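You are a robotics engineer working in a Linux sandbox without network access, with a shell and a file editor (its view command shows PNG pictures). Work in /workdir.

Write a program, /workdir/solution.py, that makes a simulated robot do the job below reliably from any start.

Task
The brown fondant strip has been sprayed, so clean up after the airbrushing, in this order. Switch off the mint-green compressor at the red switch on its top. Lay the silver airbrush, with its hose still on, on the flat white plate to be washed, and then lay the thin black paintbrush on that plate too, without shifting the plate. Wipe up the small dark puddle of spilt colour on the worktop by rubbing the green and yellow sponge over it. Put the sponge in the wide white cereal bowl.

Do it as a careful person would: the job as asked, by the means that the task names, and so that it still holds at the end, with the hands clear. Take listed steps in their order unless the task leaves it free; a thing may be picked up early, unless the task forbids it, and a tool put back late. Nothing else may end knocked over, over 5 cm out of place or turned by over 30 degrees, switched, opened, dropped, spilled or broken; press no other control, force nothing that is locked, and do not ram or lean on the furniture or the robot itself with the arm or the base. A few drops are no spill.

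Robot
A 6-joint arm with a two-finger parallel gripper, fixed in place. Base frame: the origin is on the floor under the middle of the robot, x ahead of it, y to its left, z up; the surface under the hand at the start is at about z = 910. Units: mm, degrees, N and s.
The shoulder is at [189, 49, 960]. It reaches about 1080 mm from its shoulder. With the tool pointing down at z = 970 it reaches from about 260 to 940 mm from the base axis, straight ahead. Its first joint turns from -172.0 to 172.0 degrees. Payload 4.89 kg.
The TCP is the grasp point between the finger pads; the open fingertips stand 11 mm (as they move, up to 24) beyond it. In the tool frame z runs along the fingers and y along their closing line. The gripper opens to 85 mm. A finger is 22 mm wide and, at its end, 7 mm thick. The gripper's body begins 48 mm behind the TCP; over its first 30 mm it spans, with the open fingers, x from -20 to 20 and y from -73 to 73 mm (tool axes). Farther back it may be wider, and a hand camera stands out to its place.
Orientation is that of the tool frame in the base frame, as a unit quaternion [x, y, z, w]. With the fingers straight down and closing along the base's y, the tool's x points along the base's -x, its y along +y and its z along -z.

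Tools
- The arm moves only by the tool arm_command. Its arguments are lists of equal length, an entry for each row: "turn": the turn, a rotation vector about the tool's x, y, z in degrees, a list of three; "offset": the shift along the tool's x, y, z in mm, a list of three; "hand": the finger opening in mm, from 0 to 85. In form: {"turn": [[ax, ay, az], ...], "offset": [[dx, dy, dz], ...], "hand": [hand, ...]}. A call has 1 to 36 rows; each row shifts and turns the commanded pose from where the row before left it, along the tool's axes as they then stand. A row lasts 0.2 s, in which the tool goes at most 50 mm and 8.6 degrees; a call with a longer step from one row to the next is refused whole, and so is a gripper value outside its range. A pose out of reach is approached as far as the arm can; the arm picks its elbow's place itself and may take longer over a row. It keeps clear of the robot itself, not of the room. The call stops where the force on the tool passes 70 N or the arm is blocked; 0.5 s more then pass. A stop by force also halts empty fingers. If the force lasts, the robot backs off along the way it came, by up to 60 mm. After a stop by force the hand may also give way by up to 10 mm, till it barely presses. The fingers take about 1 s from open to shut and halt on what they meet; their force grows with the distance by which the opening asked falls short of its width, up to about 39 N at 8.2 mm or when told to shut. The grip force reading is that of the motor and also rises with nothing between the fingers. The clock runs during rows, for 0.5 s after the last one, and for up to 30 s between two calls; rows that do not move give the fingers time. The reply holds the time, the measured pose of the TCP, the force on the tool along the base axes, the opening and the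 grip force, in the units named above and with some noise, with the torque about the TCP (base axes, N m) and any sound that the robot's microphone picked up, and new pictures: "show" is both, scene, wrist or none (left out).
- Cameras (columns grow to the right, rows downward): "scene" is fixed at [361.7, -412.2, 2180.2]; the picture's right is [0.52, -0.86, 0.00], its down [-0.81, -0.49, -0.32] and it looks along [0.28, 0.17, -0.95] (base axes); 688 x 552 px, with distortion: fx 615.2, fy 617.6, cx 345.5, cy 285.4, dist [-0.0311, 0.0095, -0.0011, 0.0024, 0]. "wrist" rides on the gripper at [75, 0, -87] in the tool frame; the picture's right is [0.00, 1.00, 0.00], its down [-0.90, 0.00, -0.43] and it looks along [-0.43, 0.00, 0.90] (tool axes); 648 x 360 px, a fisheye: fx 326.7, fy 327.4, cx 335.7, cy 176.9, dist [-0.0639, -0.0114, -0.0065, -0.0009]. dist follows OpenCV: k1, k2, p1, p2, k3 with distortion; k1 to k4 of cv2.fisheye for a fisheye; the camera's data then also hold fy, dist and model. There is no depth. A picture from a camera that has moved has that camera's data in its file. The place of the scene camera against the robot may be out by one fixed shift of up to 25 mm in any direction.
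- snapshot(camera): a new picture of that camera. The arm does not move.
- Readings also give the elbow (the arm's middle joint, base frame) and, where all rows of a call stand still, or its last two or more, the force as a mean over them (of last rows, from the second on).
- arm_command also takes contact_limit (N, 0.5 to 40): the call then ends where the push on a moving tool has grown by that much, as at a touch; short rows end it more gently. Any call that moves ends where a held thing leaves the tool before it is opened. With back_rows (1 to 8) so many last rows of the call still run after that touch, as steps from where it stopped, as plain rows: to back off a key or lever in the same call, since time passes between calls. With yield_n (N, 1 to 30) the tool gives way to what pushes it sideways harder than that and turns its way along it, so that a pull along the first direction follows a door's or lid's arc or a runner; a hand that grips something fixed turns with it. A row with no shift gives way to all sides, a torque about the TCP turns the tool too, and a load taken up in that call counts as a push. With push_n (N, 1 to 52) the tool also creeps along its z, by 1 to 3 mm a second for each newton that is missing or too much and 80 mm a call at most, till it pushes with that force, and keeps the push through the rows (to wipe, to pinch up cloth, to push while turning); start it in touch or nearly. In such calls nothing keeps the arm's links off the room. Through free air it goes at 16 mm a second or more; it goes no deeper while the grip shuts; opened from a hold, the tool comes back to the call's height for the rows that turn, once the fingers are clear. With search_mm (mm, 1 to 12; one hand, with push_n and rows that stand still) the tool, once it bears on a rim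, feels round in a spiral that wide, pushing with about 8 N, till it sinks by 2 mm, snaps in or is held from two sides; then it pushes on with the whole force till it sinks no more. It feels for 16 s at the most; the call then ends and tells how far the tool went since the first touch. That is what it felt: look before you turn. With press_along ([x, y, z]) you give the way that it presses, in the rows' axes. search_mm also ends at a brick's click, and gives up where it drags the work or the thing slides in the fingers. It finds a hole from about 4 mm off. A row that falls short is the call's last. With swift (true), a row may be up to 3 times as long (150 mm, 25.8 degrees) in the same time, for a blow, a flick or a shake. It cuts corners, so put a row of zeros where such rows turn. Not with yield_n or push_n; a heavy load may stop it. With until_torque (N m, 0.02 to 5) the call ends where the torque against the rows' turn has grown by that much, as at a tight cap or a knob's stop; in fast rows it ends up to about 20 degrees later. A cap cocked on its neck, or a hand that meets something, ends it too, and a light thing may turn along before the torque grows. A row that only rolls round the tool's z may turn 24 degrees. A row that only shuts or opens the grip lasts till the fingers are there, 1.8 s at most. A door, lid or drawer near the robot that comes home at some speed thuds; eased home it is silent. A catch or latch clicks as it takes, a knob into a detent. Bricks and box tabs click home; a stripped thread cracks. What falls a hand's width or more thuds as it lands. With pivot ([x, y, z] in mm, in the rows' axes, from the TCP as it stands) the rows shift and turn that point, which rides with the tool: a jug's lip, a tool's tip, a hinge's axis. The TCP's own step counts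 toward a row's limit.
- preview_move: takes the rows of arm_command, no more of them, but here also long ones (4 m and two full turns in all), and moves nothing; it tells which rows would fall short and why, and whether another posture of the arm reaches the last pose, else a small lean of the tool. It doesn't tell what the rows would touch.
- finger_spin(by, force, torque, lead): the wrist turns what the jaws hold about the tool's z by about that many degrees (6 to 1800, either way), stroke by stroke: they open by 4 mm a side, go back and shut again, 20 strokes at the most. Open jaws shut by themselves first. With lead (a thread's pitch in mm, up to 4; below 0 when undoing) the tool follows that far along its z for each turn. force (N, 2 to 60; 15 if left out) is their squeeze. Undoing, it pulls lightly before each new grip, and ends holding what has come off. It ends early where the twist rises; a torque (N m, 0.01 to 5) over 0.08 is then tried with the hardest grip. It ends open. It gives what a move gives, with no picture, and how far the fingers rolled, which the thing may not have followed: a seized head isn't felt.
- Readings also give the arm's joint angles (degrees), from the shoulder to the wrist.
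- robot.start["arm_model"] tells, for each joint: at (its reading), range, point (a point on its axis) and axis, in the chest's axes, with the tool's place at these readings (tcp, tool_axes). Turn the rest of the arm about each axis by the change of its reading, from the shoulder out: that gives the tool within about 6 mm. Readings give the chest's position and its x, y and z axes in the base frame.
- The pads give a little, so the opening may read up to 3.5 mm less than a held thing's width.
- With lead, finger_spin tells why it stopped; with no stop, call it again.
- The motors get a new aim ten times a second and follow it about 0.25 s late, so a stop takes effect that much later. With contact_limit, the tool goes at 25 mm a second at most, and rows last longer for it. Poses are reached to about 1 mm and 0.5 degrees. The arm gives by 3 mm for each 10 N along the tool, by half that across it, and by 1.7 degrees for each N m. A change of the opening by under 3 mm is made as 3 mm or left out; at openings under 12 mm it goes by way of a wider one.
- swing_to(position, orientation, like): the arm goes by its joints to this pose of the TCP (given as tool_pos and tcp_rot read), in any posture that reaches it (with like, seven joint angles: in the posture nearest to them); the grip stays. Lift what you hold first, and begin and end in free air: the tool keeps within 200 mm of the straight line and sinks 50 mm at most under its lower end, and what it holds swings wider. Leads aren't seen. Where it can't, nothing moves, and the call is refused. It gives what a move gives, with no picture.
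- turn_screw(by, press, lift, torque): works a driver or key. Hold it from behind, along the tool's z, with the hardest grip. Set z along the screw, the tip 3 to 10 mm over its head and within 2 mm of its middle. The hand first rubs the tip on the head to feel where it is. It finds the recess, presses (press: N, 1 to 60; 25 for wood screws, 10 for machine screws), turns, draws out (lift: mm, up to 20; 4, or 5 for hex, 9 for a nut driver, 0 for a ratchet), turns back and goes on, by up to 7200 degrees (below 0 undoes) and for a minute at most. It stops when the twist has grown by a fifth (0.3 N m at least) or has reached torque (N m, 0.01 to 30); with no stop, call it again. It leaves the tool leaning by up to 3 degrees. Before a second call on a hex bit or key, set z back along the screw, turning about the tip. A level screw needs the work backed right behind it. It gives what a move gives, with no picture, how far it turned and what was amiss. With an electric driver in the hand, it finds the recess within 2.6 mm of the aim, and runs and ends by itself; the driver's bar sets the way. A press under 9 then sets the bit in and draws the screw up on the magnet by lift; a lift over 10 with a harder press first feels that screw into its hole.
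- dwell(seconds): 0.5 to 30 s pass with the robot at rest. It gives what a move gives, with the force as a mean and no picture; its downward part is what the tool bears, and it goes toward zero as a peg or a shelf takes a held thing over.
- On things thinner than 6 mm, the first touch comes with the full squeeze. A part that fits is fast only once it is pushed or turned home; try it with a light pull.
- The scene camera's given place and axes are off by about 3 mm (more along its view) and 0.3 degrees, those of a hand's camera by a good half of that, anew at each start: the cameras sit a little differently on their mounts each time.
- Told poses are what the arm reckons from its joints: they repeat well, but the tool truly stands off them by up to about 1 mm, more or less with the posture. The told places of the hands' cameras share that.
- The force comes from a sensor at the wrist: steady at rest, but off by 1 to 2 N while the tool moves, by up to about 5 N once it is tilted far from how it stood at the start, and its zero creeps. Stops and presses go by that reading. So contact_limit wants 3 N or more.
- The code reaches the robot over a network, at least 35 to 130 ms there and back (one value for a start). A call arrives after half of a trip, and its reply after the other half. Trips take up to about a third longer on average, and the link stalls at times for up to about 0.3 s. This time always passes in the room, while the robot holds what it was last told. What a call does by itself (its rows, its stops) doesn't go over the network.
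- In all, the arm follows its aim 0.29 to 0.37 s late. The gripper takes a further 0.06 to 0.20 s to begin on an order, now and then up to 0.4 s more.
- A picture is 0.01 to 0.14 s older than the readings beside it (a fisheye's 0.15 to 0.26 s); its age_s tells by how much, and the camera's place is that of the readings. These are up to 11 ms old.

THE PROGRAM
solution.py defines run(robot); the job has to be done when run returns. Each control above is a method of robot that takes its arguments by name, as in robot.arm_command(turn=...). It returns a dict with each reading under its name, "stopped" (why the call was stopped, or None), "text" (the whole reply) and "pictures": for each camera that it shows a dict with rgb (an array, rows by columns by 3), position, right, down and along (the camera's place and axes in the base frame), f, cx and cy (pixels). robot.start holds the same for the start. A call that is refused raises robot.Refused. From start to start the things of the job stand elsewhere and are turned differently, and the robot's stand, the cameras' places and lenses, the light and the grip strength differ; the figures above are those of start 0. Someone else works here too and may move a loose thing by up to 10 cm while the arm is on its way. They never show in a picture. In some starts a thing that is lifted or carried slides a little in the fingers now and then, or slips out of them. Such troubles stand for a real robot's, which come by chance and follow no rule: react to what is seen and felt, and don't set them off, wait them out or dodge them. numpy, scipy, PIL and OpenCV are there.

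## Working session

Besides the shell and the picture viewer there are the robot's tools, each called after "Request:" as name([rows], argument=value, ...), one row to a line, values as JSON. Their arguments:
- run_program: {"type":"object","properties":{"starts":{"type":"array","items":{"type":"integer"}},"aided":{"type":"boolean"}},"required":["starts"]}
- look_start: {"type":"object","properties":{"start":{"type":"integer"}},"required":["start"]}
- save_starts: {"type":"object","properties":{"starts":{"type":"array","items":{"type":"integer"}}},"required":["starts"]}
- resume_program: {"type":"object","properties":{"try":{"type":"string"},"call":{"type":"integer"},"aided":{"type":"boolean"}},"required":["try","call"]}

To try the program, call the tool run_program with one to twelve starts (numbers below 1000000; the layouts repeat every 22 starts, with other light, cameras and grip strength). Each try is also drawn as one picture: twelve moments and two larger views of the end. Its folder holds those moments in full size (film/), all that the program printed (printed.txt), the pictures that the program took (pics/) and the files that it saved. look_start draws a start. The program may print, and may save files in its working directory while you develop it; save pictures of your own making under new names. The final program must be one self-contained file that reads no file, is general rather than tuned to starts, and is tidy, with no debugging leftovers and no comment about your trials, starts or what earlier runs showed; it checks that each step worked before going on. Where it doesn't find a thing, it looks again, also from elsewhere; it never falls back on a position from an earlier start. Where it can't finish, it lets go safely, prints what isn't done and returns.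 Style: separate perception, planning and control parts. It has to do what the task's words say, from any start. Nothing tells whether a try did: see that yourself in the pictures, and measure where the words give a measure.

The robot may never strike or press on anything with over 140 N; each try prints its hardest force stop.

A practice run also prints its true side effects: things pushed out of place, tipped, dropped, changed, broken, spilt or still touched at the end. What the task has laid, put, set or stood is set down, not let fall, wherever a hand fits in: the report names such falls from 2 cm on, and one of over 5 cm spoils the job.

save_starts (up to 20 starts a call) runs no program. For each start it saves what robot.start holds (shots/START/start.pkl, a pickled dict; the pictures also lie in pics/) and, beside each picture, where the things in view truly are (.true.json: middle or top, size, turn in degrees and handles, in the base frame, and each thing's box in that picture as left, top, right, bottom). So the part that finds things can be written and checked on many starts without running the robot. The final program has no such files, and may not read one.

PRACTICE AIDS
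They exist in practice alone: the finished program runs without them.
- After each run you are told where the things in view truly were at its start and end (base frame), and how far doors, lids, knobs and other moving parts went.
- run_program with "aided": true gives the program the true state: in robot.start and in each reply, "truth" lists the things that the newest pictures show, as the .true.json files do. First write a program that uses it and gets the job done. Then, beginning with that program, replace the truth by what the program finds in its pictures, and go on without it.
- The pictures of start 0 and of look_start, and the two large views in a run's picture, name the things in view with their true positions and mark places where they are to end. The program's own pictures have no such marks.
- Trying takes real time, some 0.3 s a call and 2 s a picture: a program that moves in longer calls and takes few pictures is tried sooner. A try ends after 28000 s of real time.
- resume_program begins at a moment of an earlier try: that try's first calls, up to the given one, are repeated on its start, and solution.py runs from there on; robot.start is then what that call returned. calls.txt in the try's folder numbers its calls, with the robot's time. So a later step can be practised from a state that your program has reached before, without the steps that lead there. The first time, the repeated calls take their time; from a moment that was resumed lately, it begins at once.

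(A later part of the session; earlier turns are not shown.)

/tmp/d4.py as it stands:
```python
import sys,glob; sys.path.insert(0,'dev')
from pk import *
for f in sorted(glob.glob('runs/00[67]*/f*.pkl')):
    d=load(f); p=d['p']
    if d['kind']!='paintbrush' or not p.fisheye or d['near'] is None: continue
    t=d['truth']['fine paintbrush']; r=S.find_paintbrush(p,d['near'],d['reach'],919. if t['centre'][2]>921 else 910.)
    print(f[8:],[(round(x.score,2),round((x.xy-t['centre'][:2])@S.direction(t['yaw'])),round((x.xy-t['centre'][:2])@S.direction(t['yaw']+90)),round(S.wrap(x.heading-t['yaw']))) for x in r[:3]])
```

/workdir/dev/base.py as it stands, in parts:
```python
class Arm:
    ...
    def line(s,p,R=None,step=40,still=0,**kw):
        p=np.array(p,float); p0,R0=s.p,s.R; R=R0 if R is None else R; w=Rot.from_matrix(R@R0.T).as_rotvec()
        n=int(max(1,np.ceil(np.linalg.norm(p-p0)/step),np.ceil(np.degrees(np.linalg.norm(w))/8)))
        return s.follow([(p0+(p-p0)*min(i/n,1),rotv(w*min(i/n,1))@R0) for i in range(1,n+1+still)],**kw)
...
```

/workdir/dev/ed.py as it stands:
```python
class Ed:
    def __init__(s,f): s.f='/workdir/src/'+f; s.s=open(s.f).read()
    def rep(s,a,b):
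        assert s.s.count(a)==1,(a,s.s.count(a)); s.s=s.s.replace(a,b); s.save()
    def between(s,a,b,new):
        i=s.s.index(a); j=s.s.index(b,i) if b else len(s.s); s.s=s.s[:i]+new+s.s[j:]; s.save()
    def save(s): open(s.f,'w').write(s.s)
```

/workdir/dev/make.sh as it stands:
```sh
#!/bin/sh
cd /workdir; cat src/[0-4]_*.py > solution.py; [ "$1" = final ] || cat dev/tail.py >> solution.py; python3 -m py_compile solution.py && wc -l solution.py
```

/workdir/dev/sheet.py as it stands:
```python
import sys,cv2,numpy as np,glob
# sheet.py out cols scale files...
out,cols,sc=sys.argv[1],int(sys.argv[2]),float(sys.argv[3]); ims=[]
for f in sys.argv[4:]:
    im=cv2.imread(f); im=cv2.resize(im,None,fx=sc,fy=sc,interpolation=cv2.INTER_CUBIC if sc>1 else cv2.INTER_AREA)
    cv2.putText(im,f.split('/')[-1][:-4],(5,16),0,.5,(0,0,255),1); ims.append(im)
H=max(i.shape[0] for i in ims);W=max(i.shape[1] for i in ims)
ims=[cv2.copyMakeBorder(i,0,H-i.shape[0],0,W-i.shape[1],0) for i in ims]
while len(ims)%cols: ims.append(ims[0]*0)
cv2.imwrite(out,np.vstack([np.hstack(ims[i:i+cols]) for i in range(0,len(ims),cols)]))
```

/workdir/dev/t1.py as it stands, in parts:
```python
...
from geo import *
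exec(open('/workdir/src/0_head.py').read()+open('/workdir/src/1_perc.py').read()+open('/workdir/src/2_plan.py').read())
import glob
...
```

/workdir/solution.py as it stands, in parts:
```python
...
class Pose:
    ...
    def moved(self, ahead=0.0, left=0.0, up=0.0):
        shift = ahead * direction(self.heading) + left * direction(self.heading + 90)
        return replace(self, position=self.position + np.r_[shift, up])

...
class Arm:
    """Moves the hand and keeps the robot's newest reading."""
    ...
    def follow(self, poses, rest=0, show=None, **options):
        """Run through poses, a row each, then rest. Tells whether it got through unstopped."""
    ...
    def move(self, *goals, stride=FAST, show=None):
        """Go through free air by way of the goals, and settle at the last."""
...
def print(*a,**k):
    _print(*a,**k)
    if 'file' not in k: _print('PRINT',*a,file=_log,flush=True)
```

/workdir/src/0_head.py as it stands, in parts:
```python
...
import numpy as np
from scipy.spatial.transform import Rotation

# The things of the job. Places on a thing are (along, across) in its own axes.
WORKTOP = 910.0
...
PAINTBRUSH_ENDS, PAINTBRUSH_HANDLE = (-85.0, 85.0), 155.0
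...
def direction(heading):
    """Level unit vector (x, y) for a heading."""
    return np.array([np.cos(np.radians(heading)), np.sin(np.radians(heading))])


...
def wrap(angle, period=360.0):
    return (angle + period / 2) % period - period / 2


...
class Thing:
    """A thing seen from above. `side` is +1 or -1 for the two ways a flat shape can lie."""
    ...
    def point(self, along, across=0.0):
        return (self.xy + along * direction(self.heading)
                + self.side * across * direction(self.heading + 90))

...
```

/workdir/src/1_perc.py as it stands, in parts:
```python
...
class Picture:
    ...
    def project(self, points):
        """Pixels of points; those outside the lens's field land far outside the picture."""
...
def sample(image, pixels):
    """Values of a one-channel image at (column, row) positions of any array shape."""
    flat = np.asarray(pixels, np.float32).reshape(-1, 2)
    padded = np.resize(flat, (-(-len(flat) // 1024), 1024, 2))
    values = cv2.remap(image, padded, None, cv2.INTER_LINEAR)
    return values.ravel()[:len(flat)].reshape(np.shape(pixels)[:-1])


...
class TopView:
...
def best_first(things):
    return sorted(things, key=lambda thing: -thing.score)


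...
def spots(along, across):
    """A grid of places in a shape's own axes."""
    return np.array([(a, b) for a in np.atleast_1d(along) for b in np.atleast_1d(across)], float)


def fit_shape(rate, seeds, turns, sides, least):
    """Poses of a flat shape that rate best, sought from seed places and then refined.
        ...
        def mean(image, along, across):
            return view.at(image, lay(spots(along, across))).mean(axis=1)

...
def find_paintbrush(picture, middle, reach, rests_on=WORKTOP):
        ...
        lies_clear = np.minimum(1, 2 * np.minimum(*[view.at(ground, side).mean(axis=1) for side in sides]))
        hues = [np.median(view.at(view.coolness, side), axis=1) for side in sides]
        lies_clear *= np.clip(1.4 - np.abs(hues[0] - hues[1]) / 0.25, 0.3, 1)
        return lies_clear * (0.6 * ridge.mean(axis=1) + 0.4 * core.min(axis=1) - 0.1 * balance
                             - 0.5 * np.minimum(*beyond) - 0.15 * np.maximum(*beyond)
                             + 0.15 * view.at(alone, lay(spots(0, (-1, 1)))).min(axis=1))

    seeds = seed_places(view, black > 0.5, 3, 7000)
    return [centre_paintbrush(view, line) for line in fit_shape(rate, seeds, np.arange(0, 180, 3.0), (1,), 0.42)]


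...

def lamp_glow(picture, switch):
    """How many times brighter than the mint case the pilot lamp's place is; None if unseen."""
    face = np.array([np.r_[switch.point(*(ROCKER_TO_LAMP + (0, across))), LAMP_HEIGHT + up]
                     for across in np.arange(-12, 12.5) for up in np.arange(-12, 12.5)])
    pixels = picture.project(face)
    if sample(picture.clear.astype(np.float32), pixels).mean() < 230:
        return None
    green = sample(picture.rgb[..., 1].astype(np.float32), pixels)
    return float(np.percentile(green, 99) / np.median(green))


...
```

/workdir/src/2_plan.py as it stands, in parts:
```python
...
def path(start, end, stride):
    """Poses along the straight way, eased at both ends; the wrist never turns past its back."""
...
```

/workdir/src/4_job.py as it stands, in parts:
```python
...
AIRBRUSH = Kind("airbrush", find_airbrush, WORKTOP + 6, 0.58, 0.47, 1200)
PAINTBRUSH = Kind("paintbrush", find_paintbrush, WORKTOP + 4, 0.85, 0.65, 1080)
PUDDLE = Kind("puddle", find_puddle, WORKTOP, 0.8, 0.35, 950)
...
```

```bash
cd /workdir; cat > /tmp/e7.py <<'EOF'
import sys; sys.path.insert(0,'dev')
from ed import Ed
e=Ed('1_perc.py')
e.between('    return [centre_paintbrush','def lamp_glow','''    lines = fit_shape(rate, seeds, np.arange(0, 180, 3.0), (1,), 0.35)
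    return best_first(study_paintbrush(picture, line, view.z) for line in lines)


def study_paintbrush(picture, line, z):
    """Rate a line by how straight and thick it is, and centre it, heading to the bristles."""
    image = picture.rgb.mean(axis=2, dtype=np.float32) + 6

    def grey(along, across):
        places = line.xy + spots(along, across) @ (direction(line.heading), direction(line.heading + 90))
        return sample(image, picture.project(np.c_[places, np.full(len(places), z)])).reshape(np.size(along), -1) + 1

    def fall(end, way):
        return np.log(grey(end + way * np.arange(2, 8), 0).mean() / grey(end - way * np.arange(2, 8), 0).mean())

    def tip(end, way):
        levels = np.log(grey(end + way * np.arange(3, 28), (-4, -1, 0, 1, 4)))
        odd = np.abs(levels[:, 1:4] - levels[:, [0, 4]].mean(axis=1, keepdims=True)).max(axis=1)
        return np.minimum(odd[:12], 0.3).mean() - np.minimum(odd[15:], 0.3).mean()

    half = PAINTBRUSH_HANDLE / 2
    middle = max(np.arange(-24, 24.5), key=lambda shift: fall(shift + half, 1) + fall(shift - half, -1))
    along, across = np.arange(-70, 71, 5.0), np.arange(-12, 12.1, 0.75)
    cuts = grey(middle + along, across)
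    dark = np.clip(1.6 - 2 * cuts / cuts[:, np.abs(across) > 9].mean(axis=1, keepdims=True), 0, 1) * (np.abs(across) < 9)
    width = 0.75 * np.median(dark[np.abs(along) < 30].sum(axis=1))
    course = dark @ across / (dark.sum(axis=1) + 1e-6)
    wobble = np.median(np.abs(course - np.polyval(siegelslopes(course, along), along)))
    likeness = np.clip((width - 5.5) / 1.5, 0, 1) * np.clip((0.7 - wobble) / 0.4, 0, 1)
    way = np.tanh((tip(middle + half, 1) - tip(middle - half, -1)) / 0.05)
    return Thing(line.point(middle + way * (PAINTBRUSH_ENDS[1] - half)), wrap(line.heading + 180 * (way < 0)),
                 (line.score + likeness) / 2)


''')
e=Ed('0_head.py'); e.rep('import Rotation\n','import Rotation\nfrom scipy.stats import siegelslopes\n')
e=Ed('4_job.py'); e.rep('0.85, 0.65, 1080','0.75, 0.58, 1080')
EOF
python3 /tmp/e7.py; python3 /tmp/d4.py | cut -c1-75; cd dev; python3 t1.py scene br
```

```text
_start0/f015.pkl [(np.float64(0.93), 2, 2, 1), (np.float64(0.93), 2, 2, 0),
_start0/f016.pkl [(np.float64(1.01), 2, 0, -1), (np.float64(0.98), 1, 1, -1
_start0/f019.pkl [(np.float64(1.03), 1, 0, 0), (np.float64(1.0), -12, 0, -1
_start1/f021.pkl [(np.float64(0.75), 1, 1, -1), (np.float64(0.75), 1, 1, -1
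_start1/f022.pkl [(np.float64(0.87), 4, 1, -1), (np.float64(0.84), 2, 2, -1
_start1/f025.pkl [(np.float64(1.06), 3, 0, 0), (np.float64(1.06), 3, 0, 0),
_start2/f015.pkl [(np.float64(1.05), -4, -2, 0), (np.float64(1.05), -6, -2,
_start2/f016.pkl [(np.float64(1.03), -4, 0, 0), (np.float64(1.03), -4, 0, 0
_start2/f017.pkl [(np.float64(0.99), -3, -2, 0), (np.float64(0.95), -4, -2,
_start2/f018.pkl [(np.float64(1.05), -5, -2, 0), (np.float64(1.05), -5, -2,
_start2/f019.pkl [(np.float64(1.03), -4, 1, 0), (np.float64(1.02), -4, 1, 0
_start2/f022.pkl [(np.float64(1.06), -3, 2, 0), (np.float64(1.05), -2, 2, 0
_start3/f025.pkl [(np.float64(1.03), 1, 2, 0), (np.float64(1.02), 3, 2, -1)
_start3/f026.pkl [(np.float64(1.0), 1, 0, 0), (np.float64(0.98), 0, 0, -1),
_start3/f027.pkl [(np.float64(1.02), 2, 2, 0), (np.float64(1.01), 3, 2, 0),
_start3/f028.pkl [(np.float64(1.02), 2, 2, 0), (np.float64(1.02), 3, 1, 0),
_start3/f029.pkl [(np.float64(1.03), 1, 1, 0), (np.float64(1.0), -1, 0, 0),
_start3/f038.pkl [(np.float64(1.05), 2, -1, 0), (np.float64(1.05), 3, -1, 0
_start4/f066.pkl [(np.float64(0.97), -1, 0, 0), (np.float64(0.97), -1, 0, 0
_start4/f067.pkl [(np.float64(0.92), 0, -1, 0), (np.float64(0.89), 0, 1, 0)
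_start4/f070.pkl [(np.float64(1.05), 1, 1, 0), (np.float64(1.03), 0, 0, -1)
_start6/f015.pkl [(np.float64(1.04), 1, -1, 0), (np.float64(1.04), 1, -1, 0
_start6/f016.pkl [(np.float64(1.03), 2, 1, 0), (np.float64(1.03), 2, 1, 0),
_start6/f019.pkl [(np.float64(1.06), 1, -1, 0), (np.float64(1.06), 1, -1, 0
br 0.8s 0:1.03[!0.32@-137,-141] 1:1.02[!0.30@-151,-111] 2:1.03[!0.32@-145,-130] 3:1.03[!0.29@-123,-121] 4:0.98[!0.30@-159,-145] 5:1.02[!0.30@-136,-121] 6:1.03[!0.33@-147,-120] 7:1.01[!0.30@-324,-608] 8:0.79[!0.32@-152,-127] 9:1.03[!0.36@-139,-147] 10:1.01[!0.71@-732,25] 11:1.04[!0.31@-324,-628] 12:0.97[!0.34@-155,-123] 13:0.95[!0.29@-324,-637] 14:0.90[!0.28@-144,-121] 15:0.91[!0.25@-139,-123] 16:0.97[!0.31@-134,-131] 17:1.04[!0.33@-140,-112] 19:1.05[!0.34@-120,-127] 20:1.03[!0.32@-136,-140] 21:1.01[!0.30@-151,-124] 22:0.90[!0.27@-401,-188] 23:1.03[!0.32@-138,-122] 24:0.96[!0.31@-137,-144] 25:0.72[!0.31@-147,-116] 26:0.98[!0.34@-138,-148] 27:1.02[!0.32@-154,-123] 28:1.04[!0.34@-118,-117] 29:0.98[!0.85@-730,-232] 30:1.04[!0.32@-144,-128] 31:1.02[!0.32@-145,-120] 32:0.99[!0.30@-334,-614] 33:1.04[!0.78@-727,-32] 34:1.03[!0.31@-135,-131] 35:1.00[!0.30@-145,-118] 36:1.03[!0.85@-727,-266] 37:1.04[!0.32@-118,-125] 38:0.73[!0.39@-523,-702] 39:0.99[!0.30@-115,-129]
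```

```bash
cd /workdir; sed -i 's/(line.score + likeness) \/ 2)/float(line.score + likeness) \/ 2)/' src/1_perc.py; sh dev/make.sh; cat > dev/sum.sh <<'EOF'
#!/bin/sh
# brief digest of the logs of one run number
for d in /workdir/runs/$1_*; do echo "== $(basename $d)"; grep -E "PRINT|CABINET|out of reach|TRUTH .*(plate|bowl)|\[\] *$" $d/log.txt | grep -v "least_area" | grep -v "^0.0" | cut -c1-150 | head -${2:-14}; done
EOF
chmod +x dev/sum.sh
```

```text
1340 solution.py
```

Request:
run_program(starts=[5,6,7,8,9,10], aided=true)

```text
start 5: the program ran to its end; ended at 198 s after 71 calls; force stops 0; side effects: none; picture: runs/011_start5/film.png
truly, at the start (base frame, mm): compressor switch middle [1051.0, 44.0, 996.0], turned to 24.0 degrees (shut 0.0, open 24.0); airbrush middle [841.0, -572.0, 916.0], turned -81.0 degrees; side plate middle [803.0, -283.0, 920.0], turned 162.0 degrees; fine paintbrush middle [427.0, -588.0, 914.0], turned 27.0 degrees; sponge middle [390.0, -140.0, 926.0]; small bowl top [521.0, 164.0, 918.0], turned -82.0 degrees; cereal bowl middle [521.0, 164.0, 944.0], turned -82.0 degrees
truly, at the end (base frame, mm): compressor switch middle [1051.0, 44.0, 996.0], turned to -0.0 degrees (shut 0.0, open 24.0); airbrush middle [793.0, -319.0, 927.0], turned -26.0 degrees; side plate middle [802.0, -284.0, 920.0], turned 161.0 degrees; fine paintbrush middle [806.0, -266.0, 927.0], turned 169.0 degrees; sponge middle [522.0, 165.0, 950.0]; small bowl top [521.0, 164.0, 918.0], turned -82.0 degrees; cereal bowl middle [521.0, 164.0, 944.0], turned -82.0 degrees; striped cake middle [745.0, 220.0, 991.0], turned -90.0 degrees
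truly, parts that move: compressor switch turns from 0 (shut) to 24 (open) degrees: 24 at the start, -0 to 24 on the way, -0 at the end; pressure dial turns from 0 (shut) to 180 (open) degrees: 90 at the start, 90 to 90 on the way, 90 at the end; red colour flip lid turns from 0 (shut) to 165 (open) degrees: -0 at the start, -0 to -0 on the way, -0 at the end; blue colour flip lid turns from 0 (shut) to 165 (open) degrees: -0 at the start, -0 to -0 on the way, -0 at the end; airbrush trigger slides from 0 (shut) to 4 (open) mm: -0 at the start, -0 to -0 on the way, -0 at the end; brown colour flip lid turns from 0 (shut) to 165 (open) degrees: 104 at the start, 104 to 104 on the way, 104 at the end; stock cupboard drawer slides from 0 (shut) to 475 (open) mm: 0 at the start, 0 to 0 on the way, 0 at the end; case lid turns from 0 (shut) to 115 (open) degrees: -0 at the start, -0 to -0 on the way, -0 at the end
All done.

start 6: the program ran to its end; ended at 178 s after 59 calls; force stops 0; side effects: none; picture: runs/011_start6/film.png
truly, at the start (base frame, mm): compressor switch middle [1051.0, 44.0, 996.0], turned to 24.0 degrees (shut 0.0, open 24.0); airbrush middle [841.0, -573.0, 916.0], turned -81.0 degrees; side plate middle [741.0, -293.0, 920.0], turned 128.0 degrees; fine paintbrush middle [516.0, -621.0, 914.0], turned -111.0 degrees; sponge middle [445.0, -52.0, 926.0]; small bowl top [458.0, 113.0, 918.0], turned 116.0 degrees
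truly, at the end (base frame, mm): compressor switch middle [1051.0, 44.0, 996.0], turned to -0.0 degrees (shut 0.0, open 24.0); airbrush middle [739.0, -327.0, 926.0], turned -14.0 degrees; side plate middle [741.0, -293.0, 920.0], turned 128.0 degrees; fine paintbrush middle [740.0, -271.0, 927.0], turned 1.0 degrees; sponge middle [458.0, 113.0, 950.0]; small bowl top [458.0, 113.0, 918.0], turned 116.0 degrees; cereal bowl middle [458.0, 113.0, 944.0], turned 116.0 degrees; striped cake middle [745.0, 220.0, 991.0], turned -90.0 degrees
truly, parts that move: compressor switch turns from 0 (shut) to 24 (open) degrees: 24 at the start, -0 to 24 on the way, -0 at the end; pressure dial turns from 0 (shut) to 180 (open) degrees: 90 at the start, 90 to 90 on the way, 90 at the end; red colour flip lid turns from 0 (shut) to 165 (open) degrees: -0 at the start, -0 to -0 on the way, -0 at the end; blue colour flip lid turns from 0 (shut) to 165 (open) degrees: -0 at the start, -0 to -0 on the way, -0 at the end; brown colour flip lid turns from 0 (shut) to 165 (open) degrees: 104 at the start, 104 to 104 on the way, 104 at the end; airbrush trigger slides from 0 (shut) to 4 (open) mm: -0 at the start, -0 to -0 on the way, -0 at the end; stock cupboard drawer slides from 0 (shut) to 475 (open) mm: 0 at the start, 0 to 0 on the way, 0 at the end; top tool unit drawer slides from 0 (shut) to 475 (open) mm: 0 at the start, 0 to 0 on the way, 0 at the end
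All done.

start 7: the program ran to its end; ended at 177 s after 57 calls; force stops 0; side effects: none; picture: runs/011_start7/film.png
truly, at the start (base frame, mm): compressor switch middle [783.0, 704.0, 996.0], turned to 24.0 degrees (shut 0.0, open 24.0); airbrush middle [1070.0, 120.0, 916.0], turned -36.0 degrees; side plate middle [852.0, 241.0, 920.0], turned -125.0 degrees; fine paintbrush middle [723.0, -191.0, 914.0], turned 106.0 degrees; sponge middle [425.0, 270.0, 926.0]; small bowl top [232.0, 361.0, 918.0], turned -102.0 degrees; cereal bowl middle [232.0, 361.0, 944.0], turned -102.0 degrees
truly, at the end (base frame, mm): compressor switch middle [782.0, 704.0, 996.0], turned to -0.0 degrees (shut 0.0, open 24.0); airbrush middle [871.0, 211.0, 926.0], turned 24.0 degrees; side plate middle [852.0, 242.0, 920.0], turned -126.0 degrees; fine paintbrush middle [840.0, 258.0, 927.0], turned -141.0 degrees; sponge middle [233.0, 360.0, 950.0]; small bowl top [232.0, 361.0, 918.0], turned -102.0 degrees; cereal bowl middle [232.0, 361.0, 944.0], turned -102.0 degrees; striped cake middle [442.0, 612.0, 991.0], turned -45.0 degrees
truly, parts that move: compressor switch turns from 0 (shut) to 24 (open) degrees: 24 at the start, -0 to 24 on the way, -0 at the end; pressure dial turns from 0 (shut) to 180 (open) degrees: 90 at the start, 90 to 90 on the way, 90 at the end; red colour flip lid turns from 0 (shut) to 165 (open) degrees: -0 at the start, -0 to -0 on the way, -0 at the end; blue colour flip lid turns from 0 (shut) to 165 (open) degrees: -0 at the start, -0 to -0 on the way, -0 at the end; brown colour flip lid turns from 0 (shut) to 165 (open) degrees: 104 at the start, 104 to 104 on the way, 104 at the end; airbrush trigger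 slides from 0 (shut) to 4 (open) mm: -0 at the start, -0 to -0 on the way, -0 at the end; stock cupboard drawer slides from 0 (shut) to 475 (open) mm: 0 at the start, 0 to 0 on the way, 0 at the end; top tool unit drawer slides from 0 (shut) to 475 (open) mm: 0 at the start, 0 to 0 on the way, 0 at the end
All done.

start 8: the program ran to its end; ended at 256 s after 81 calls; force stops 0; side effects: sponge was laid on the spill, not wiped over it; airbrush was let fall 2 cm into its place; picture: runs/011_start8/film.png
truly, at the start (base frame, mm): compressor switch middle [1051.0, 44.0, 996.0], turned to 24.0 degrees (shut 0.0, open 24.0); airbrush middle [841.0, -572.0, 916.0], turned -81.0 degrees; side plate middle [774.0, -349.0, 920.0], turned 178.0 degrees; fine paintbrush middle [412.0, -552.0, 914.0], turned -27.0 degrees; sponge middle [460.0, -111.0, 926.0]; small bowl top [488.0, 117.0, 918.0], turned -60.0 degrees
truly, at the end (base frame, mm): compressor switch middle [1051.0, 44.0, 996.0], turned to -0.0 degrees (shut 0.0, open 24.0); airbrush middle [792.0, -462.0, 930.0], turned -48.0 degrees; side plate middle [774.0, -349.0, 920.0], turned 178.0 degrees; fine paintbrush middle [412.0, -552.0, 914.0], turned -27.0 degrees; sponge middle [460.0, -111.0, 926.0]; small bowl top [488.0, 117.0, 918.0], turned -60.0 degrees; cereal bowl middle [488.0, 117.0, 944.0], turned -60.0 degrees; striped cake middle [745.0, 220.0, 991.0], turned -90.0 degrees
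truly, parts that move: compressor switch turns from 0 (shut) to 24 (open) degrees: 24 at the start, -0 to 24 on the way, -0 at the end; pressure dial turns from 0 (shut) to 180 (open) degrees: 90 at the start, 90 to 90 on the way, 90 at the end; red colour flip lid turns from 0 (shut) to 165 (open) degrees: -0 at the start, -0 to -0 on the way, -0 at the end; blue colour flip lid turns from 0 (shut) to 165 (open) degrees: -0 at the start, -0 to -0 on the way, -0 at the end; brown colour flip lid turns from 0 (shut) to 165 (open) degrees: 104 at the start, 104 to 104 on the way, 104 at the end; airbrush trigger slides from 0 (shut) to 4 (open) mm: -0 at the start, -0 to -0 on the way, -0 at the end; top tool unit drawer slides from 0 (shut) to 475 (open) mm: 0 at the start, 0 to 0 on the way, 0 at the end
lay_airbrush: it slipped out of the fingers
lay_airbrush: it slipped out of the fingers
lay_airbrush: the airbrush is not to be seen
lay_airbrush: the airbrush is not to be seen
lay_airbrush: the airbrush is not to be seen
lay_airbrush: the airbrush is not to be seen
lay_airbrush: the airbrush is not to be seen
Not done: lay the airbrush on the plate; lay the paintbrush on the plate; wipe up the puddle; put the sponge in the bowl

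start 9: the program ran to its end; ended at 183 s after 72 calls; force stops 0; side effects: airbrush was let fall 5 cm into its place; picture: runs/011_start9/film.png
truly, at the start (base frame, mm): compressor switch middle [1051.0, 44.0, 996.0], turned to 24.0 degrees (shut 0.0, open 24.0); airbrush middle [841.0, -572.0, 916.0], turned -81.0 degrees; side plate middle [782.0, -329.0, 920.0], turned -6.0 degrees; fine paintbrush middle [449.0, -558.0, 914.0], turned -159.0 degrees; sponge middle [435.0, -144.0, 926.0]; small bowl top [455.0, 48.0, 918.0], turned 135.0 degrees; cereal bowl middle [455.0, 48.0, 944.0], turned 135.0 degrees
truly, at the end (base frame, mm): compressor switch middle [1051.0, 44.0, 996.0], turned to -0.0 degrees (shut 0.0, open 24.0); airbrush middle [774.0, -369.0, 927.0], turned -26.0 degrees; side plate middle [781.0, -329.0, 920.0], turned -7.0 degrees; fine paintbrush middle [783.0, -315.0, 927.0], turned 169.0 degrees; sponge middle [455.0, 48.0, 950.0]; small bowl top [455.0, 48.0, 918.0], turned 135.0 degrees; cereal bowl middle [455.0, 48.0, 944.0], turned 135.0 degrees; striped cake middle [745.0, 220.0, 991.0], turned -90.0 degrees
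truly, parts that move: compressor switch turns from 0 (shut) to 24 (open) degrees: 24 at the start, -0 to 24 on the way, -0 at the end; pressure dial turns from 0 (shut) to 180 (open) degrees: 90 at the start, 90 to 90 on the way, 90 at the end; red colour flip lid turns from 0 (shut) to 165 (open) degrees: -0 at the start, -0 to -0 on the way, -0 at the end; blue colour flip lid turns from 0 (shut) to 165 (open) degrees: -0 at the start, -0 to -0 on the way, -0 at the end; brown colour flip lid turns from 0 (shut) to 165 (open) degrees: 104 at the start, 104 to 104 on the way, 104 at the end; airbrush trigger slides from 0 (shut) to 4 (open) mm: -0 at the start, -0 to -0 on the way, -0 at the end; stock cupboard drawer slides from 0 (shut) to 475 (open) mm: 0 at the start, 0 to 0 on the way, 0 at the end; case lid turns from 0 (shut) to 115 (open) degrees: -0 at the start, -0 to -0 on the way, -0 at the end
All done.

start 10: the program ran to its end; ended at 188 s after 62 calls; force stops 0; side effects: none; picture: runs/011_start10/film.png
truly, at the start (base frame, mm): compressor switch middle [783.0, 704.0, 996.0], turned to 24.0 degrees (shut 0.0, open 24.0); airbrush middle [1070.0, 119.0, 916.0], turned -36.0 degrees; side plate middle [828.0, 312.0, 920.0], turned -17.0 degrees; fine paintbrush middle [871.0, -140.0, 914.0], turned -35.0 degrees; sponge middle [525.0, 211.0, 926.0]; small bowl top [226.0, 368.0, 918.0], turned 173.0 degrees; cereal bowl middle [226.0, 368.0, 944.0], turned 173.0 degrees; striped cake middle [442.0, 612.0, 991.0], turned -45.0 degrees; baseball cake middle [226.0, 813.0, 1028.0], turned -20.0 degrees
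truly, at the end (base frame, mm): compressor switch middle [782.0, 703.0, 996.0], turned to -0.0 degrees (shut 0.0, open 24.0); airbrush middle [845.0, 280.0, 927.0], turned 20.0 degrees; side plate middle [828.0, 312.0, 920.0], turned -17.0 degrees; fine paintbrush middle [815.0, 326.0, 927.0], turned 35.0 degrees; sponge middle [226.0, 368.0, 950.0]; small bowl top [226.0, 368.0, 918.0], turned 173.0 degrees; cereal bowl middle [226.0, 368.0, 944.0], turned 173.0 degrees; striped cake middle [442.0, 612.0, 991.0], turned -45.0 degrees
truly, parts that move: compressor switch turns from 0 (shut) to 24 (open) degrees: 24 at the start, -0 to 24 on the way, -0 at the end; pressure dial turns from 0 (shut) to 180 (open) degrees: 90 at the start, 90 to 90 on the way, 90 at the end; red colour flip lid turns from 0 (shut) to 165 (open) degrees: -0 at the start, -0 to -0 on the way, -0 at the end; blue colour flip lid turns from 0 (shut) to 165 (open) degrees: -0 at the start, -0 to -0 on the way, -0 at the end; brown colour flip lid turns from 0 (shut) to 165 (open) degrees: 104 at the start, 104 to 104 on the way, 104 at the end; airbrush trigger slides from 0 (shut) to 4 (open) mm: -0 at the start, -0 to -0 on the way, -0 at the end; stock cupboard drawer slides from 0 (shut) to 475 (open) mm: 0 at the start, 0 to 0 on the way, 0 at the end; case lid turns from 0 (shut) to 115 (open) degrees: -0 at the start, -0 to -0 on the way, -0 at the end
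All done.
```

```bash
cd /workdir; dev/sum.sh 011 8; sed -n 12,42p runs/011_start8/log.txt | cut -c1-175;  sed -n 14,32p runs/011_start9/log.txt | cut -c1-175
```

```text
== 011_start10
PRINT All done.
== 011_start5
   CABINET 19 7.5 [1003.4, 50.1, 1125.2]
   CABINET 18 19.9 [1003.1, 50.0, 1125.2]
   CABINET 17 25.1 [807.7, -278.1, 1126.0]
PRINT All done.
== 011_start6
   CABINET 21 8.6 [989.6, 46.8, 1123.6]
   CABINET 19 21.3 [989.1, 46.6, 1123.9]
PRINT All done.
== 011_start7
PRINT All done.
== 011_start8
   CABINET 18 8.5 [985.7, 41.4, 1125.1]
   CABINET 18 21.4 [986.0, 41.8, 1125.2]
PRINT lay_airbrush: it slipped out of the fingers
PRINT lay_airbrush: it slipped out of the fingers
86.5 #19 find airbrush W {'rests_on': 919.0} [] 
94.9 #22 find airbrush W  [] 
99.5 #24 find airbrush W  [] 
111.5 #30 find airbrush W  [] 
== 011_start9
   CABINET 19 8.4 [1003.9, 24.4, 1125.3]
   CABINET 18 20.2 [1003.7, 24.0, 1125.7]
PRINT All done.
   CABINET 18 21.4 [986.0, 41.8, 1125.2]
   glow 1.0361953973770142
26.5 #9 find plate W  [([774, -349], 0, 0.97)] err 0.2 -0.1 0.0
29.4 #10 find airbrush W {'rests_on': 910.0} [([847, -559], -68, 0.76), ([944, -656], -69, 0.39), ([839, -538], 112, 0.36)] err 4.4 4.8 -1.3
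32.4 #11 find airbrush W {'rests_on': 910.0} [([846, -559], -67, 0.79), ([838, -540], 112, 0.39), ([867, -609], 114, 0.32)] err 3.9 3.9 -0.8
36.3 #12 find airbrush W {'rests_on': 910.0} [([847, -558], -66, 0.81), ([838, -539], 112, 0.36), ([872, -610], 120, 0.34)] err 3.7 5.1 0.7
40.1 cmd {'contact_limit': 4.5} [853.7, -576.8, 936.9] lean 26 F [-0.4, 0.0, 0.9] open 28.0 0.2 ['stopped in row 15: the force on the tool changed b']
41.7 cmd {'contact_limit': 4.5} [853.6, -576.7, 936.9] lean 26 F [0.0, -0.4, 1.3] open 28.0 0.1 ['stopped in row 5: the force on the tool changed by']
   touch 1.3
44.7 cmd  [853.7, -576.7, 937.8] lean 26 F [0.2, -0.4, 0.7] open 10.4 30.6 
   TRUTH 47.4 airbrush [ 822. -543.  961.] -82.0 87 tcp [834.4, -547.4, 982.7]
   TRUTH 49.1 airbrush [ 819. -520.  918.] -71.0 87 tcp [810.1, -474.9, 983.0]
49.1 cmd  [810.1, -474.9, 983.0] lean 26 F [-0.4, 0.2, 0.0] open 0.0 24.0 ['stopped in row 6: the held thing left the tool; th']
PRINT lay_airbrush: it slipped out of the fingers
50.9 cmd  [810.0, -474.8, 983.0] lean 26 F [-0.3, -0.2, 0.3] open 28.0 0.1 
55.5 #13 find plate W  [([774, -349], 0, 0.89)] err 0.4 -0.2 0.0
57.5 #14 find airbrush W {'rests_on': 910.0} [([824, -508], -57, 0.74), ([820, -481], 63, 0.32), ([795, -464], -56, 0.32)] err 6.5 4.9 -0.3
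60.2 #15 find airbrush W {'rests_on': 910.0} [([824, -508], -57, 0.78), ([819, -483], 62, 0.36), ([788, -470], 58, 0.32)] err 6.9 4.6 -0.3
63.9 #16 find airbrush W {'rests_on': 910.0} [([824, -508], -56, 0.79), ([812, -489], 122, 0.33)] err 6.3 4.6 -0.1
67.8 cmd {'contact_limit': 4.5} [835.1, -526.3, 936.9] lean 20 F [-0.4, -0.4, 1.0] open 28.0 0.5 ['stopped in row 16: the force on the tool changed b']
69.3 cmd {'contact_limit': 4.5} [835.1, -526.1, 936.9] lean 20 F [-0.1, -0.3, 1.3] open 28.0 0.5 ['stopped in row 5: the force on the tool changed by']
   touch 1.4
72.1 cmd  [835.0, -526.0, 937.6] lean 20 F [-0.1, -0.4, 0.6] open 10.4 30.7 
   TRUTH 74.8 airbrush [ 795. -495.  963.] -71.0 87 tcp [811.1, -500.5, 982.7]
   TRUTH 76.8 airbrush [ 792. -462.  930.] -48.0 77 tcp [792.8, -430.3, 981.3]
76.8 cmd  [792.8, -430.3, 981.3] lean 20 F [0.1, 0.1, 0.4] open 0.0 25.2 ['stopped in row 7: the held thing left the tool; th']
PRINT lay_airbrush: it slipped out of the fingers
78.6 cmd  [792.8, -430.3, 981.3] lean 20 F [-0.3, 0.6, -0.1] open 28.0 0.1 
82.6 #17 find plate W  [([774, -349], 0, 0.85)] err -0.2 0.4 0.0
84.3 #18 find airbrush W {'rests_on': 919.0} [([747, -502], -75, 0.31)] err 41.0 -49.4 -41.9
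86.5 #19 find airbrush W {'rests_on': 919.0} [] 
25.4 #9 find plate W  [([780, -330], 0, 0.83)] err -1.6 -0.8 0.0
28.2 #10 find airbrush W {'rests_on': 910.0} [([846, -561], -68, 0.79), ([941, -655], -70, 0.43), ([838, -539], 112, 0.37)] err 5.5 3.3 -1.3
31.2 #11 find airbrush W {'rests_on': 910.0} [([845, -560], -66, 0.79), ([836, -540], 112, 0.39), ([712, -573], -10, 0.33)] err 3.8 2.3 -0.1
34.9 #12 find airbrush W {'rests_on': 910.0} [([845, -558], -66, 0.8), ([836, -540], 112, 0.37), ([880, -624], -59, 0.34)] err 3.1 3.1 0.9
38.6 cmd {'contact_limit': 4.5} [853.2, -576.7, 936.2] lean 26 F [0.9, -1.9, 1.2] open 28.1 0.1 ['stopped in row 15: the force on the tool changed b']
   touch 0.6
41.4 cmd  [853.2, -577.7, 937.1] lean 26 F [1.2, -0.4, -0.3] open 10.6 36.2 
   TRUTH 44.0 airbrush [ 821. -542.  961.] -80.0 90 tcp [833.0, -547.6, 982.2]
   TRUTH 47.9 airbrush [ 773. -365.  956.] -22.0 80 tcp [783.0, -357.6, 980.4]
47.9 #13 find plate W  [([782, -329], 0, 0.51)] err -0.2 -0.2 0.0
   TRUTH 49.0 airbrush [ 774. -365.  960.] -22.0 95 tcp [784.8, -356.8, 981.3]
   TRUTH 51.4 airbrush [ 775. -365.  943.] -22.0 69 tcp [784.8, -357.2, 970.4]
51.4 cmd {'contact_limit': 4.0} [784.8, -357.2, 970.4] lean 26 F [-0.6, -1.0, 0.1] open 10.9 36.6 ['stopped in row 9: the force on the tool changed by']
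53.2 cmd {'contact_limit': 4.0} [784.4, -357.0, 965.5] lean 26 F [0.8, -0.2, -0.4] open 10.9 36.2 ['stopped in row 6: the force on the tool changed by']
   TRUTH 55.4 airbrush [ 773. -364.  936.] -23.0 84 tcp [784.6, -356.7, 957.9]
55.4 cmd {'contact_limit': 4.0} [784.6, -356.7, 957.9] lean 26 F [0.5, -0.6, -0.5] open 10.6 37.0 ['stopped in row 8: the force on the tool changed by']
56.7 cmd {'contact_limit': 4.0} [784.7, -356.2, 956.3] lean 26 F [1.9, -0.5, -0.1] open 10.6 37.1 ['stopped in row 4: the force on the tool changed by']
58.2 cmd {'contact_limit': 4.0} [784.9, -356.7, 955.2] lean 26 F [1.2, -1.4, -1.1] open 10.6 37.0 ['stopped in row 4: the force on the tool changed by']
   touch 9.9
```

```bash
cd /workdir; sed -n 33,52p runs/011_start9/log.txt | cut -c1-175; R=runs/011_start8; python3 dev/pk.py view/a.png 2 1 $R/f017.pkl $R/f018.pkl $R/f019.pkl runs/011_start9/f013.pkl runs/011_start9/f014.pkl runs/011_start9/f016.pkl
```

```text
   TRUTH 59.6 airbrush [ 773. -364.  960.] -23.0 86 tcp [784.1, -356.4, 981.6]
61.1 #14 find plate W  [([781, -330], 0, 0.5)] err -0.1 -0.8 0.0
   TRUTH 63.0 airbrush [ 770. -363.  969.] -20.0 120 tcp [784.1, -357.4, 981.7]
63.0 cmd {'contact_limit': 4.0} [784.1, -357.4, 981.7] lean 26 F [0.9, -0.9, -1.0] open 9.9 36.8 ['stopped in row 1: the force on the tool changed by']
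64.5 cmd {'contact_limit': 4.0} [783.6, -357.5, 980.4] lean 26 F [0.7, -1.3, -1.3] open 10.6 36.7 ['stopped in row 4: the force on the tool changed by']
65.3 cmd {'contact_limit': 4.0} [783.6, -357.6, 980.4] lean 26 F [1.3, -1.3, -1.0] open 10.6 36.4 ['stopped in row 1: the force on the tool changed by']
   touch 35.1
67.8 #15 find plate W  [([781, -330], 0, 0.52)] err 0.2 -0.5 0.0
   TRUTH 69.7 airbrush [ 771. -363.  972.] -20.0 122 tcp [784.2, -357.4, 981.8]
69.7 cmd {'contact_limit': 4.0} [784.2, -357.4, 981.8] lean 26 F [1.1, -1.2, -0.7] open 9.9 36.6 ['stopped in row 1: the force on the tool changed by']
70.4 cmd {'contact_limit': 4.0} [784.2, -357.6, 981.8] lean 26 F [0.4, -0.9, -1.7] open 10.6 36.6 ['stopped in row 1: the force on the tool changed by']
   touch 36.5
   TRUTH 71.8 airbrush [ 774. -369.  927.] -26.0 92 tcp [784.2, -357.6, 981.9]
71.8 cmd  [784.2, -357.6, 981.9] lean 26 F [0.4, -0.9, -0.6] open 24.1 0.2 
78.1 #16 find plate W  [([780, -331], 0, 0.88)] err -1.4 -1.7 0.0
78.1 #17 find airbrush W {'rests_on': 919.0} [([765, -360], -11, 0.76), ([753, -433], 83, 0.39), ([741, -356], 168, 0.32)] err 3.0 0.6 0.4
82.6 #18 find paintbrush W {'rests_on': 910.0} [([447, -559], -158, 1.02), ([448, -558], -158, 1.01), ([447, -559], -158, 1.01)] err 2.0 0.2 0.8
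86.7 #19 find paintbrush W {'rests_on': 910.0} [([450, -559], -158, 1.05), ([451, -559], -158, 1.05), ([450, -558], -158, 1.03)] err -0.9 1.0 0.8
90.6 #20 find paintbrush W {'rests_on': 910.0} [([451, -558], -158, 1.02), ([450, -559], -158, 1.01), ([450, -559], -158, 1.0)] err -1.3 1.0 0.5
93.8 cmd {'contact_limit': 4.5} [450.3, -558.3, 933.9] lean 0 F [-0.8, 0.3, 0.5] open 27.7 0.1 ['stopped in row 12: the force on the tool changed b']
```

View /workdir/view/a.png

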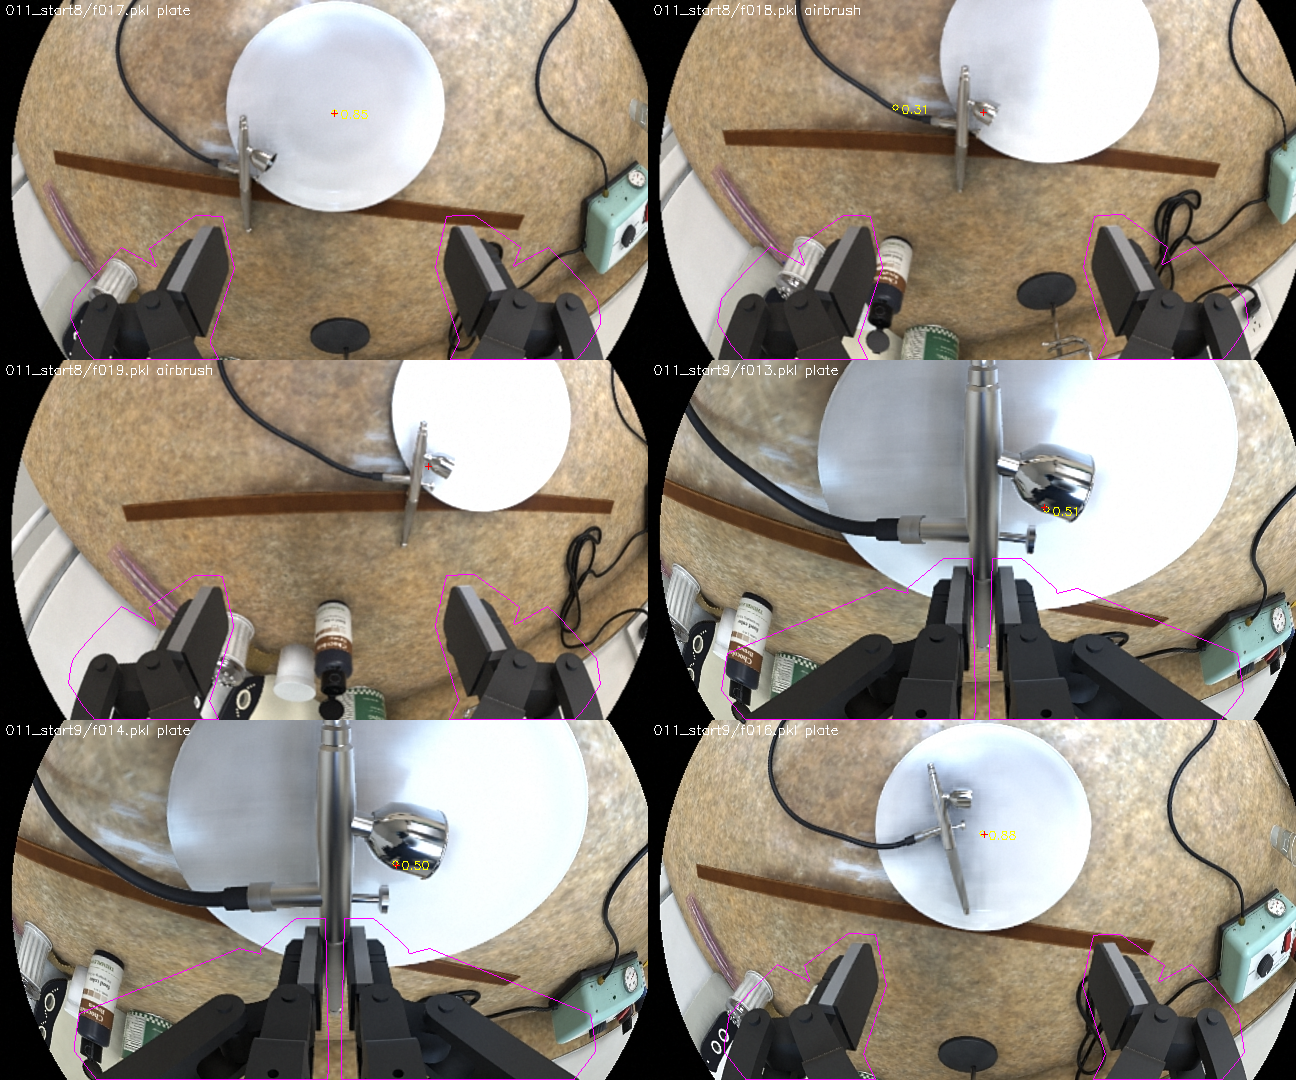

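```bash
cd /workdir; awk '$2>44 && $2<72' runs/011_start9/calls.txt | tr '\n' ';'; cat > /tmp/x1.py <<'EOF'
def run(robot):
    arm=Arm(robot); arm.opening=0.
    def st(tag,show='wrist'):
        r=arm.reading
        s=[t for t in r.get('truth') or [] if t['name']=='airbrush']
        print(tag,r['t'],r['tool_pos'][2],r['opening'],r['gripper_force'],r['ft_force'],s and (s[0]['centre'],s[0]['tilt']),(r['stopped'] or '')[:60])
    for i in range(5):
        arm.follow([],rest=1,show='wrist'); st('rest')
    p=arm.pose
    for lim in (4,8,15):
        arm.follow(path(arm.pose,p.moved(up=-25),2),contact_limit=lim); st(lim)
        arm.move(p,stride=10); st('back')
EOF
cat src/[0-3]_*.py /tmp/x1.py > solution.py
```

```text
15 47.9 s arm_command;16 49.0 s arm_command;17 51.4 s arm_command;18 53.2 s arm_command;19 55.4 s arm_command;20 56.7 s arm_command;21 58.2 s arm_command;22 59.6 s arm_command;23 61.1 s arm_command;24 62.2 s arm_command;25 63.0 s arm_command;26 64.5 s arm_command;27 65.3 s arm_command;28 66.3 s arm_command;29 67.8 s arm_command;30 68.9 s arm_command;31 69.7 s arm_command;32 70.4 s arm_command;33 71.8 s arm_command;
```

Request:
resume_program(try="011_start9", call=24, aided=true)

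```text
start 9: the program ran to its end; ended at 78 s after 11 calls; force stops 0; side effects: airbrush is still touched; air hose is still touched; sponge was laid on the spill, not wiped over it; picture: runs/012_start9/film.png
truly, at the start (base frame, mm): compressor switch middle [1051.0, 44.0, 996.0], turned to 24.0 degrees (shut 0.0, open 24.0); airbrush middle [841.0, -572.0, 916.0], turned -81.0 degrees; side plate middle [782.0, -329.0, 920.0], turned -6.0 degrees; fine paintbrush middle [449.0, -558.0, 914.0], turned -159.0 degrees; sponge middle [435.0, -144.0, 926.0]; small bowl top [455.0, 48.0, 918.0], turned 135.0 degrees; cereal bowl middle [455.0, 48.0, 944.0], turned 135.0 degrees
truly, at the end (base frame, mm): compressor switch middle [1051.0, 44.0, 996.0], turned to -0.0 degrees (shut 0.0, open 24.0); airbrush middle [770.0, -360.0, 974.0], turned -18.0 degrees; side plate middle [781.0, -329.0, 920.0], turned -6.0 degrees; fine paintbrush middle [449.0, -558.0, 914.0], turned -159.0 degrees; sponge middle [435.0, -144.0, 926.0]; small bowl top [455.0, 48.0, 918.0], turned 135.0 degrees; airbrush trigger middle [765.0, -344.0, 952.0], slid to -0.0 (shut 0.0, open 4.0); fondant strip middle [816.0, -464.0, 912.0], its own corners [[986.0, -182.0, 912.0], [627.0, -735.0, 912.0], [646.0, -747.0, 912.0], [1005.0, -194.0, 912.0]], 100% lying open; air hose middle [711.0, -228.0, 932.0]; brown colour bottle middle [899.0, -615.0, 967.0], turned -131.0 degrees; brown colour cap middle [899.0, -615.0, 1019.0], turned -131.0 degrees; brown colour flip lid middle [915.0, -629.0, 1043.0], turned to 104.0 degrees (shut 0.0, open 165.0); airbrush stand middle [1080.0, -480.0, 982.0], turned -90.0 degrees; compressor cord middle [1098.0, -261.0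, 933.0]; stock cupboard drawer middle [562.0, -585.0, 780.0], slid to 0.0 (shut 0.0, open 475.0); jar lid middle [948.0, -713.0, 973.0], turned -90.0 degrees
truly, parts that move: compressor switch turns from 0 (shut) to 24 (open) degrees: 24 at the start, -0 to 24 on the way, -0 at the end; pressure dial turns from 0 (shut) to 180 (open) degrees: 90 at the start, 90 to 90 on the way, 90 at the end; red colour flip lid turns from 0 (shut) to 165 (open) degrees: -0 at the start, -0 to -0 on the way, -0 at the end; blue colour flip lid turns from 0 (shut) to 165 (open) degrees: -0 at the start, -0 to -0 on the way, -0 at the end; brown colour flip lid turns from 0 (shut) to 165 (open) degrees: 104 at the start, 104 to 104 on the way, 104 at the end; case lid turns from 0 (shut) to 115 (open) degrees: -0 at the start, -0 to -0 on the way, -0 at the end; stock cupboard drawer slides from 0 (shut) to 475 (open) mm: 0 at the start, 0 to 0 on the way, 0 at the end; airbrush trigger slides from 0 (shut) to 4 (open) mm: -0 at the start, -0 to -0 on the way, -0 at the end
rest 63.1 981.3 9.9 36.9 [1.1, -0.6, -1.5] ([770.0, -363.0, 969.0], 120) 
rest 64.1 981.4 9.9 37.1 [1.0, -0.7, -1.5] ([770.0, -363.0, 969.0], 120) 
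rest 64.9 981.4 9.9 36.6 [0.8, -0.7, -1.5] ([770.0, -363.0, 969.0], 120) 
rest 65.8 981.4 9.9 36.4 [1.0, -0.8, -1.5] ([770.0, -363.0, 969.0], 120) 
rest 66.7 981.4 9.9 36.4 [1.1, -0.8, -1.9] ([770.0, -363.0, 969.0], 120) 
4 68.0 979.9 10.9 36.8 [0.4, -1.6, -1.3] ([769.0, -361.0, 971.0], 136) stopped in row 4: the force on the tool changed by as much a
back 69.1 981.9 10.9 36.1 [0.3, -1.0, -1.7] ([770.0, -361.0, 973.0], 136) 
8 72.1 967.4 10.9 37.0 [0.9, -0.1, -0.9] ([770.0, -361.0, 959.0], 136) stopped in row 12: the force on the tool changed by as much 
back 73.3 981.2 10.9 36.6 [1.0, -0.4, -1.3] ([770.0, -361.0, 973.0], 136) 
15 77.1 965.5 10.9 37.3 [1.0, -0.7, -0.4] ([770.0, -361.0, 958.0], 136) stopped in row 15: the force on the tool changed by as much 
back 78.3 981.6 10.9 36.7 [1.8, -1.0, -1.6] ([770.0, -360.0, 974.0], 136)
```

```bash
cd /workdir; ls runs/012_start9/pics runs/012_start9/film | tr '\n' ' '; python3 dev/sheet.py view/a.png 2 1 $(ls runs/012_start9/pics/*wrist.png | tail -2) $(ls runs/012_start9/film/* | tail -2)
```

```text
runs/012_start9/film: 00_0s.png 01_8s.png 02_20s.png 03_25s.png 04_31s.png 05_39s.png 06_51s.png 07_57s.png 08_62s.png 09_68s.png 10_78s.png 11_78s.png  runs/012_start9/pics: 036_wrist.json 036_wrist.png 037_wrist.json 037_wrist.png 038_wrist.json 038_wrist.png 039_wrist.json 039_wrist.png 040_wrist.json 040_wrist.png 
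```

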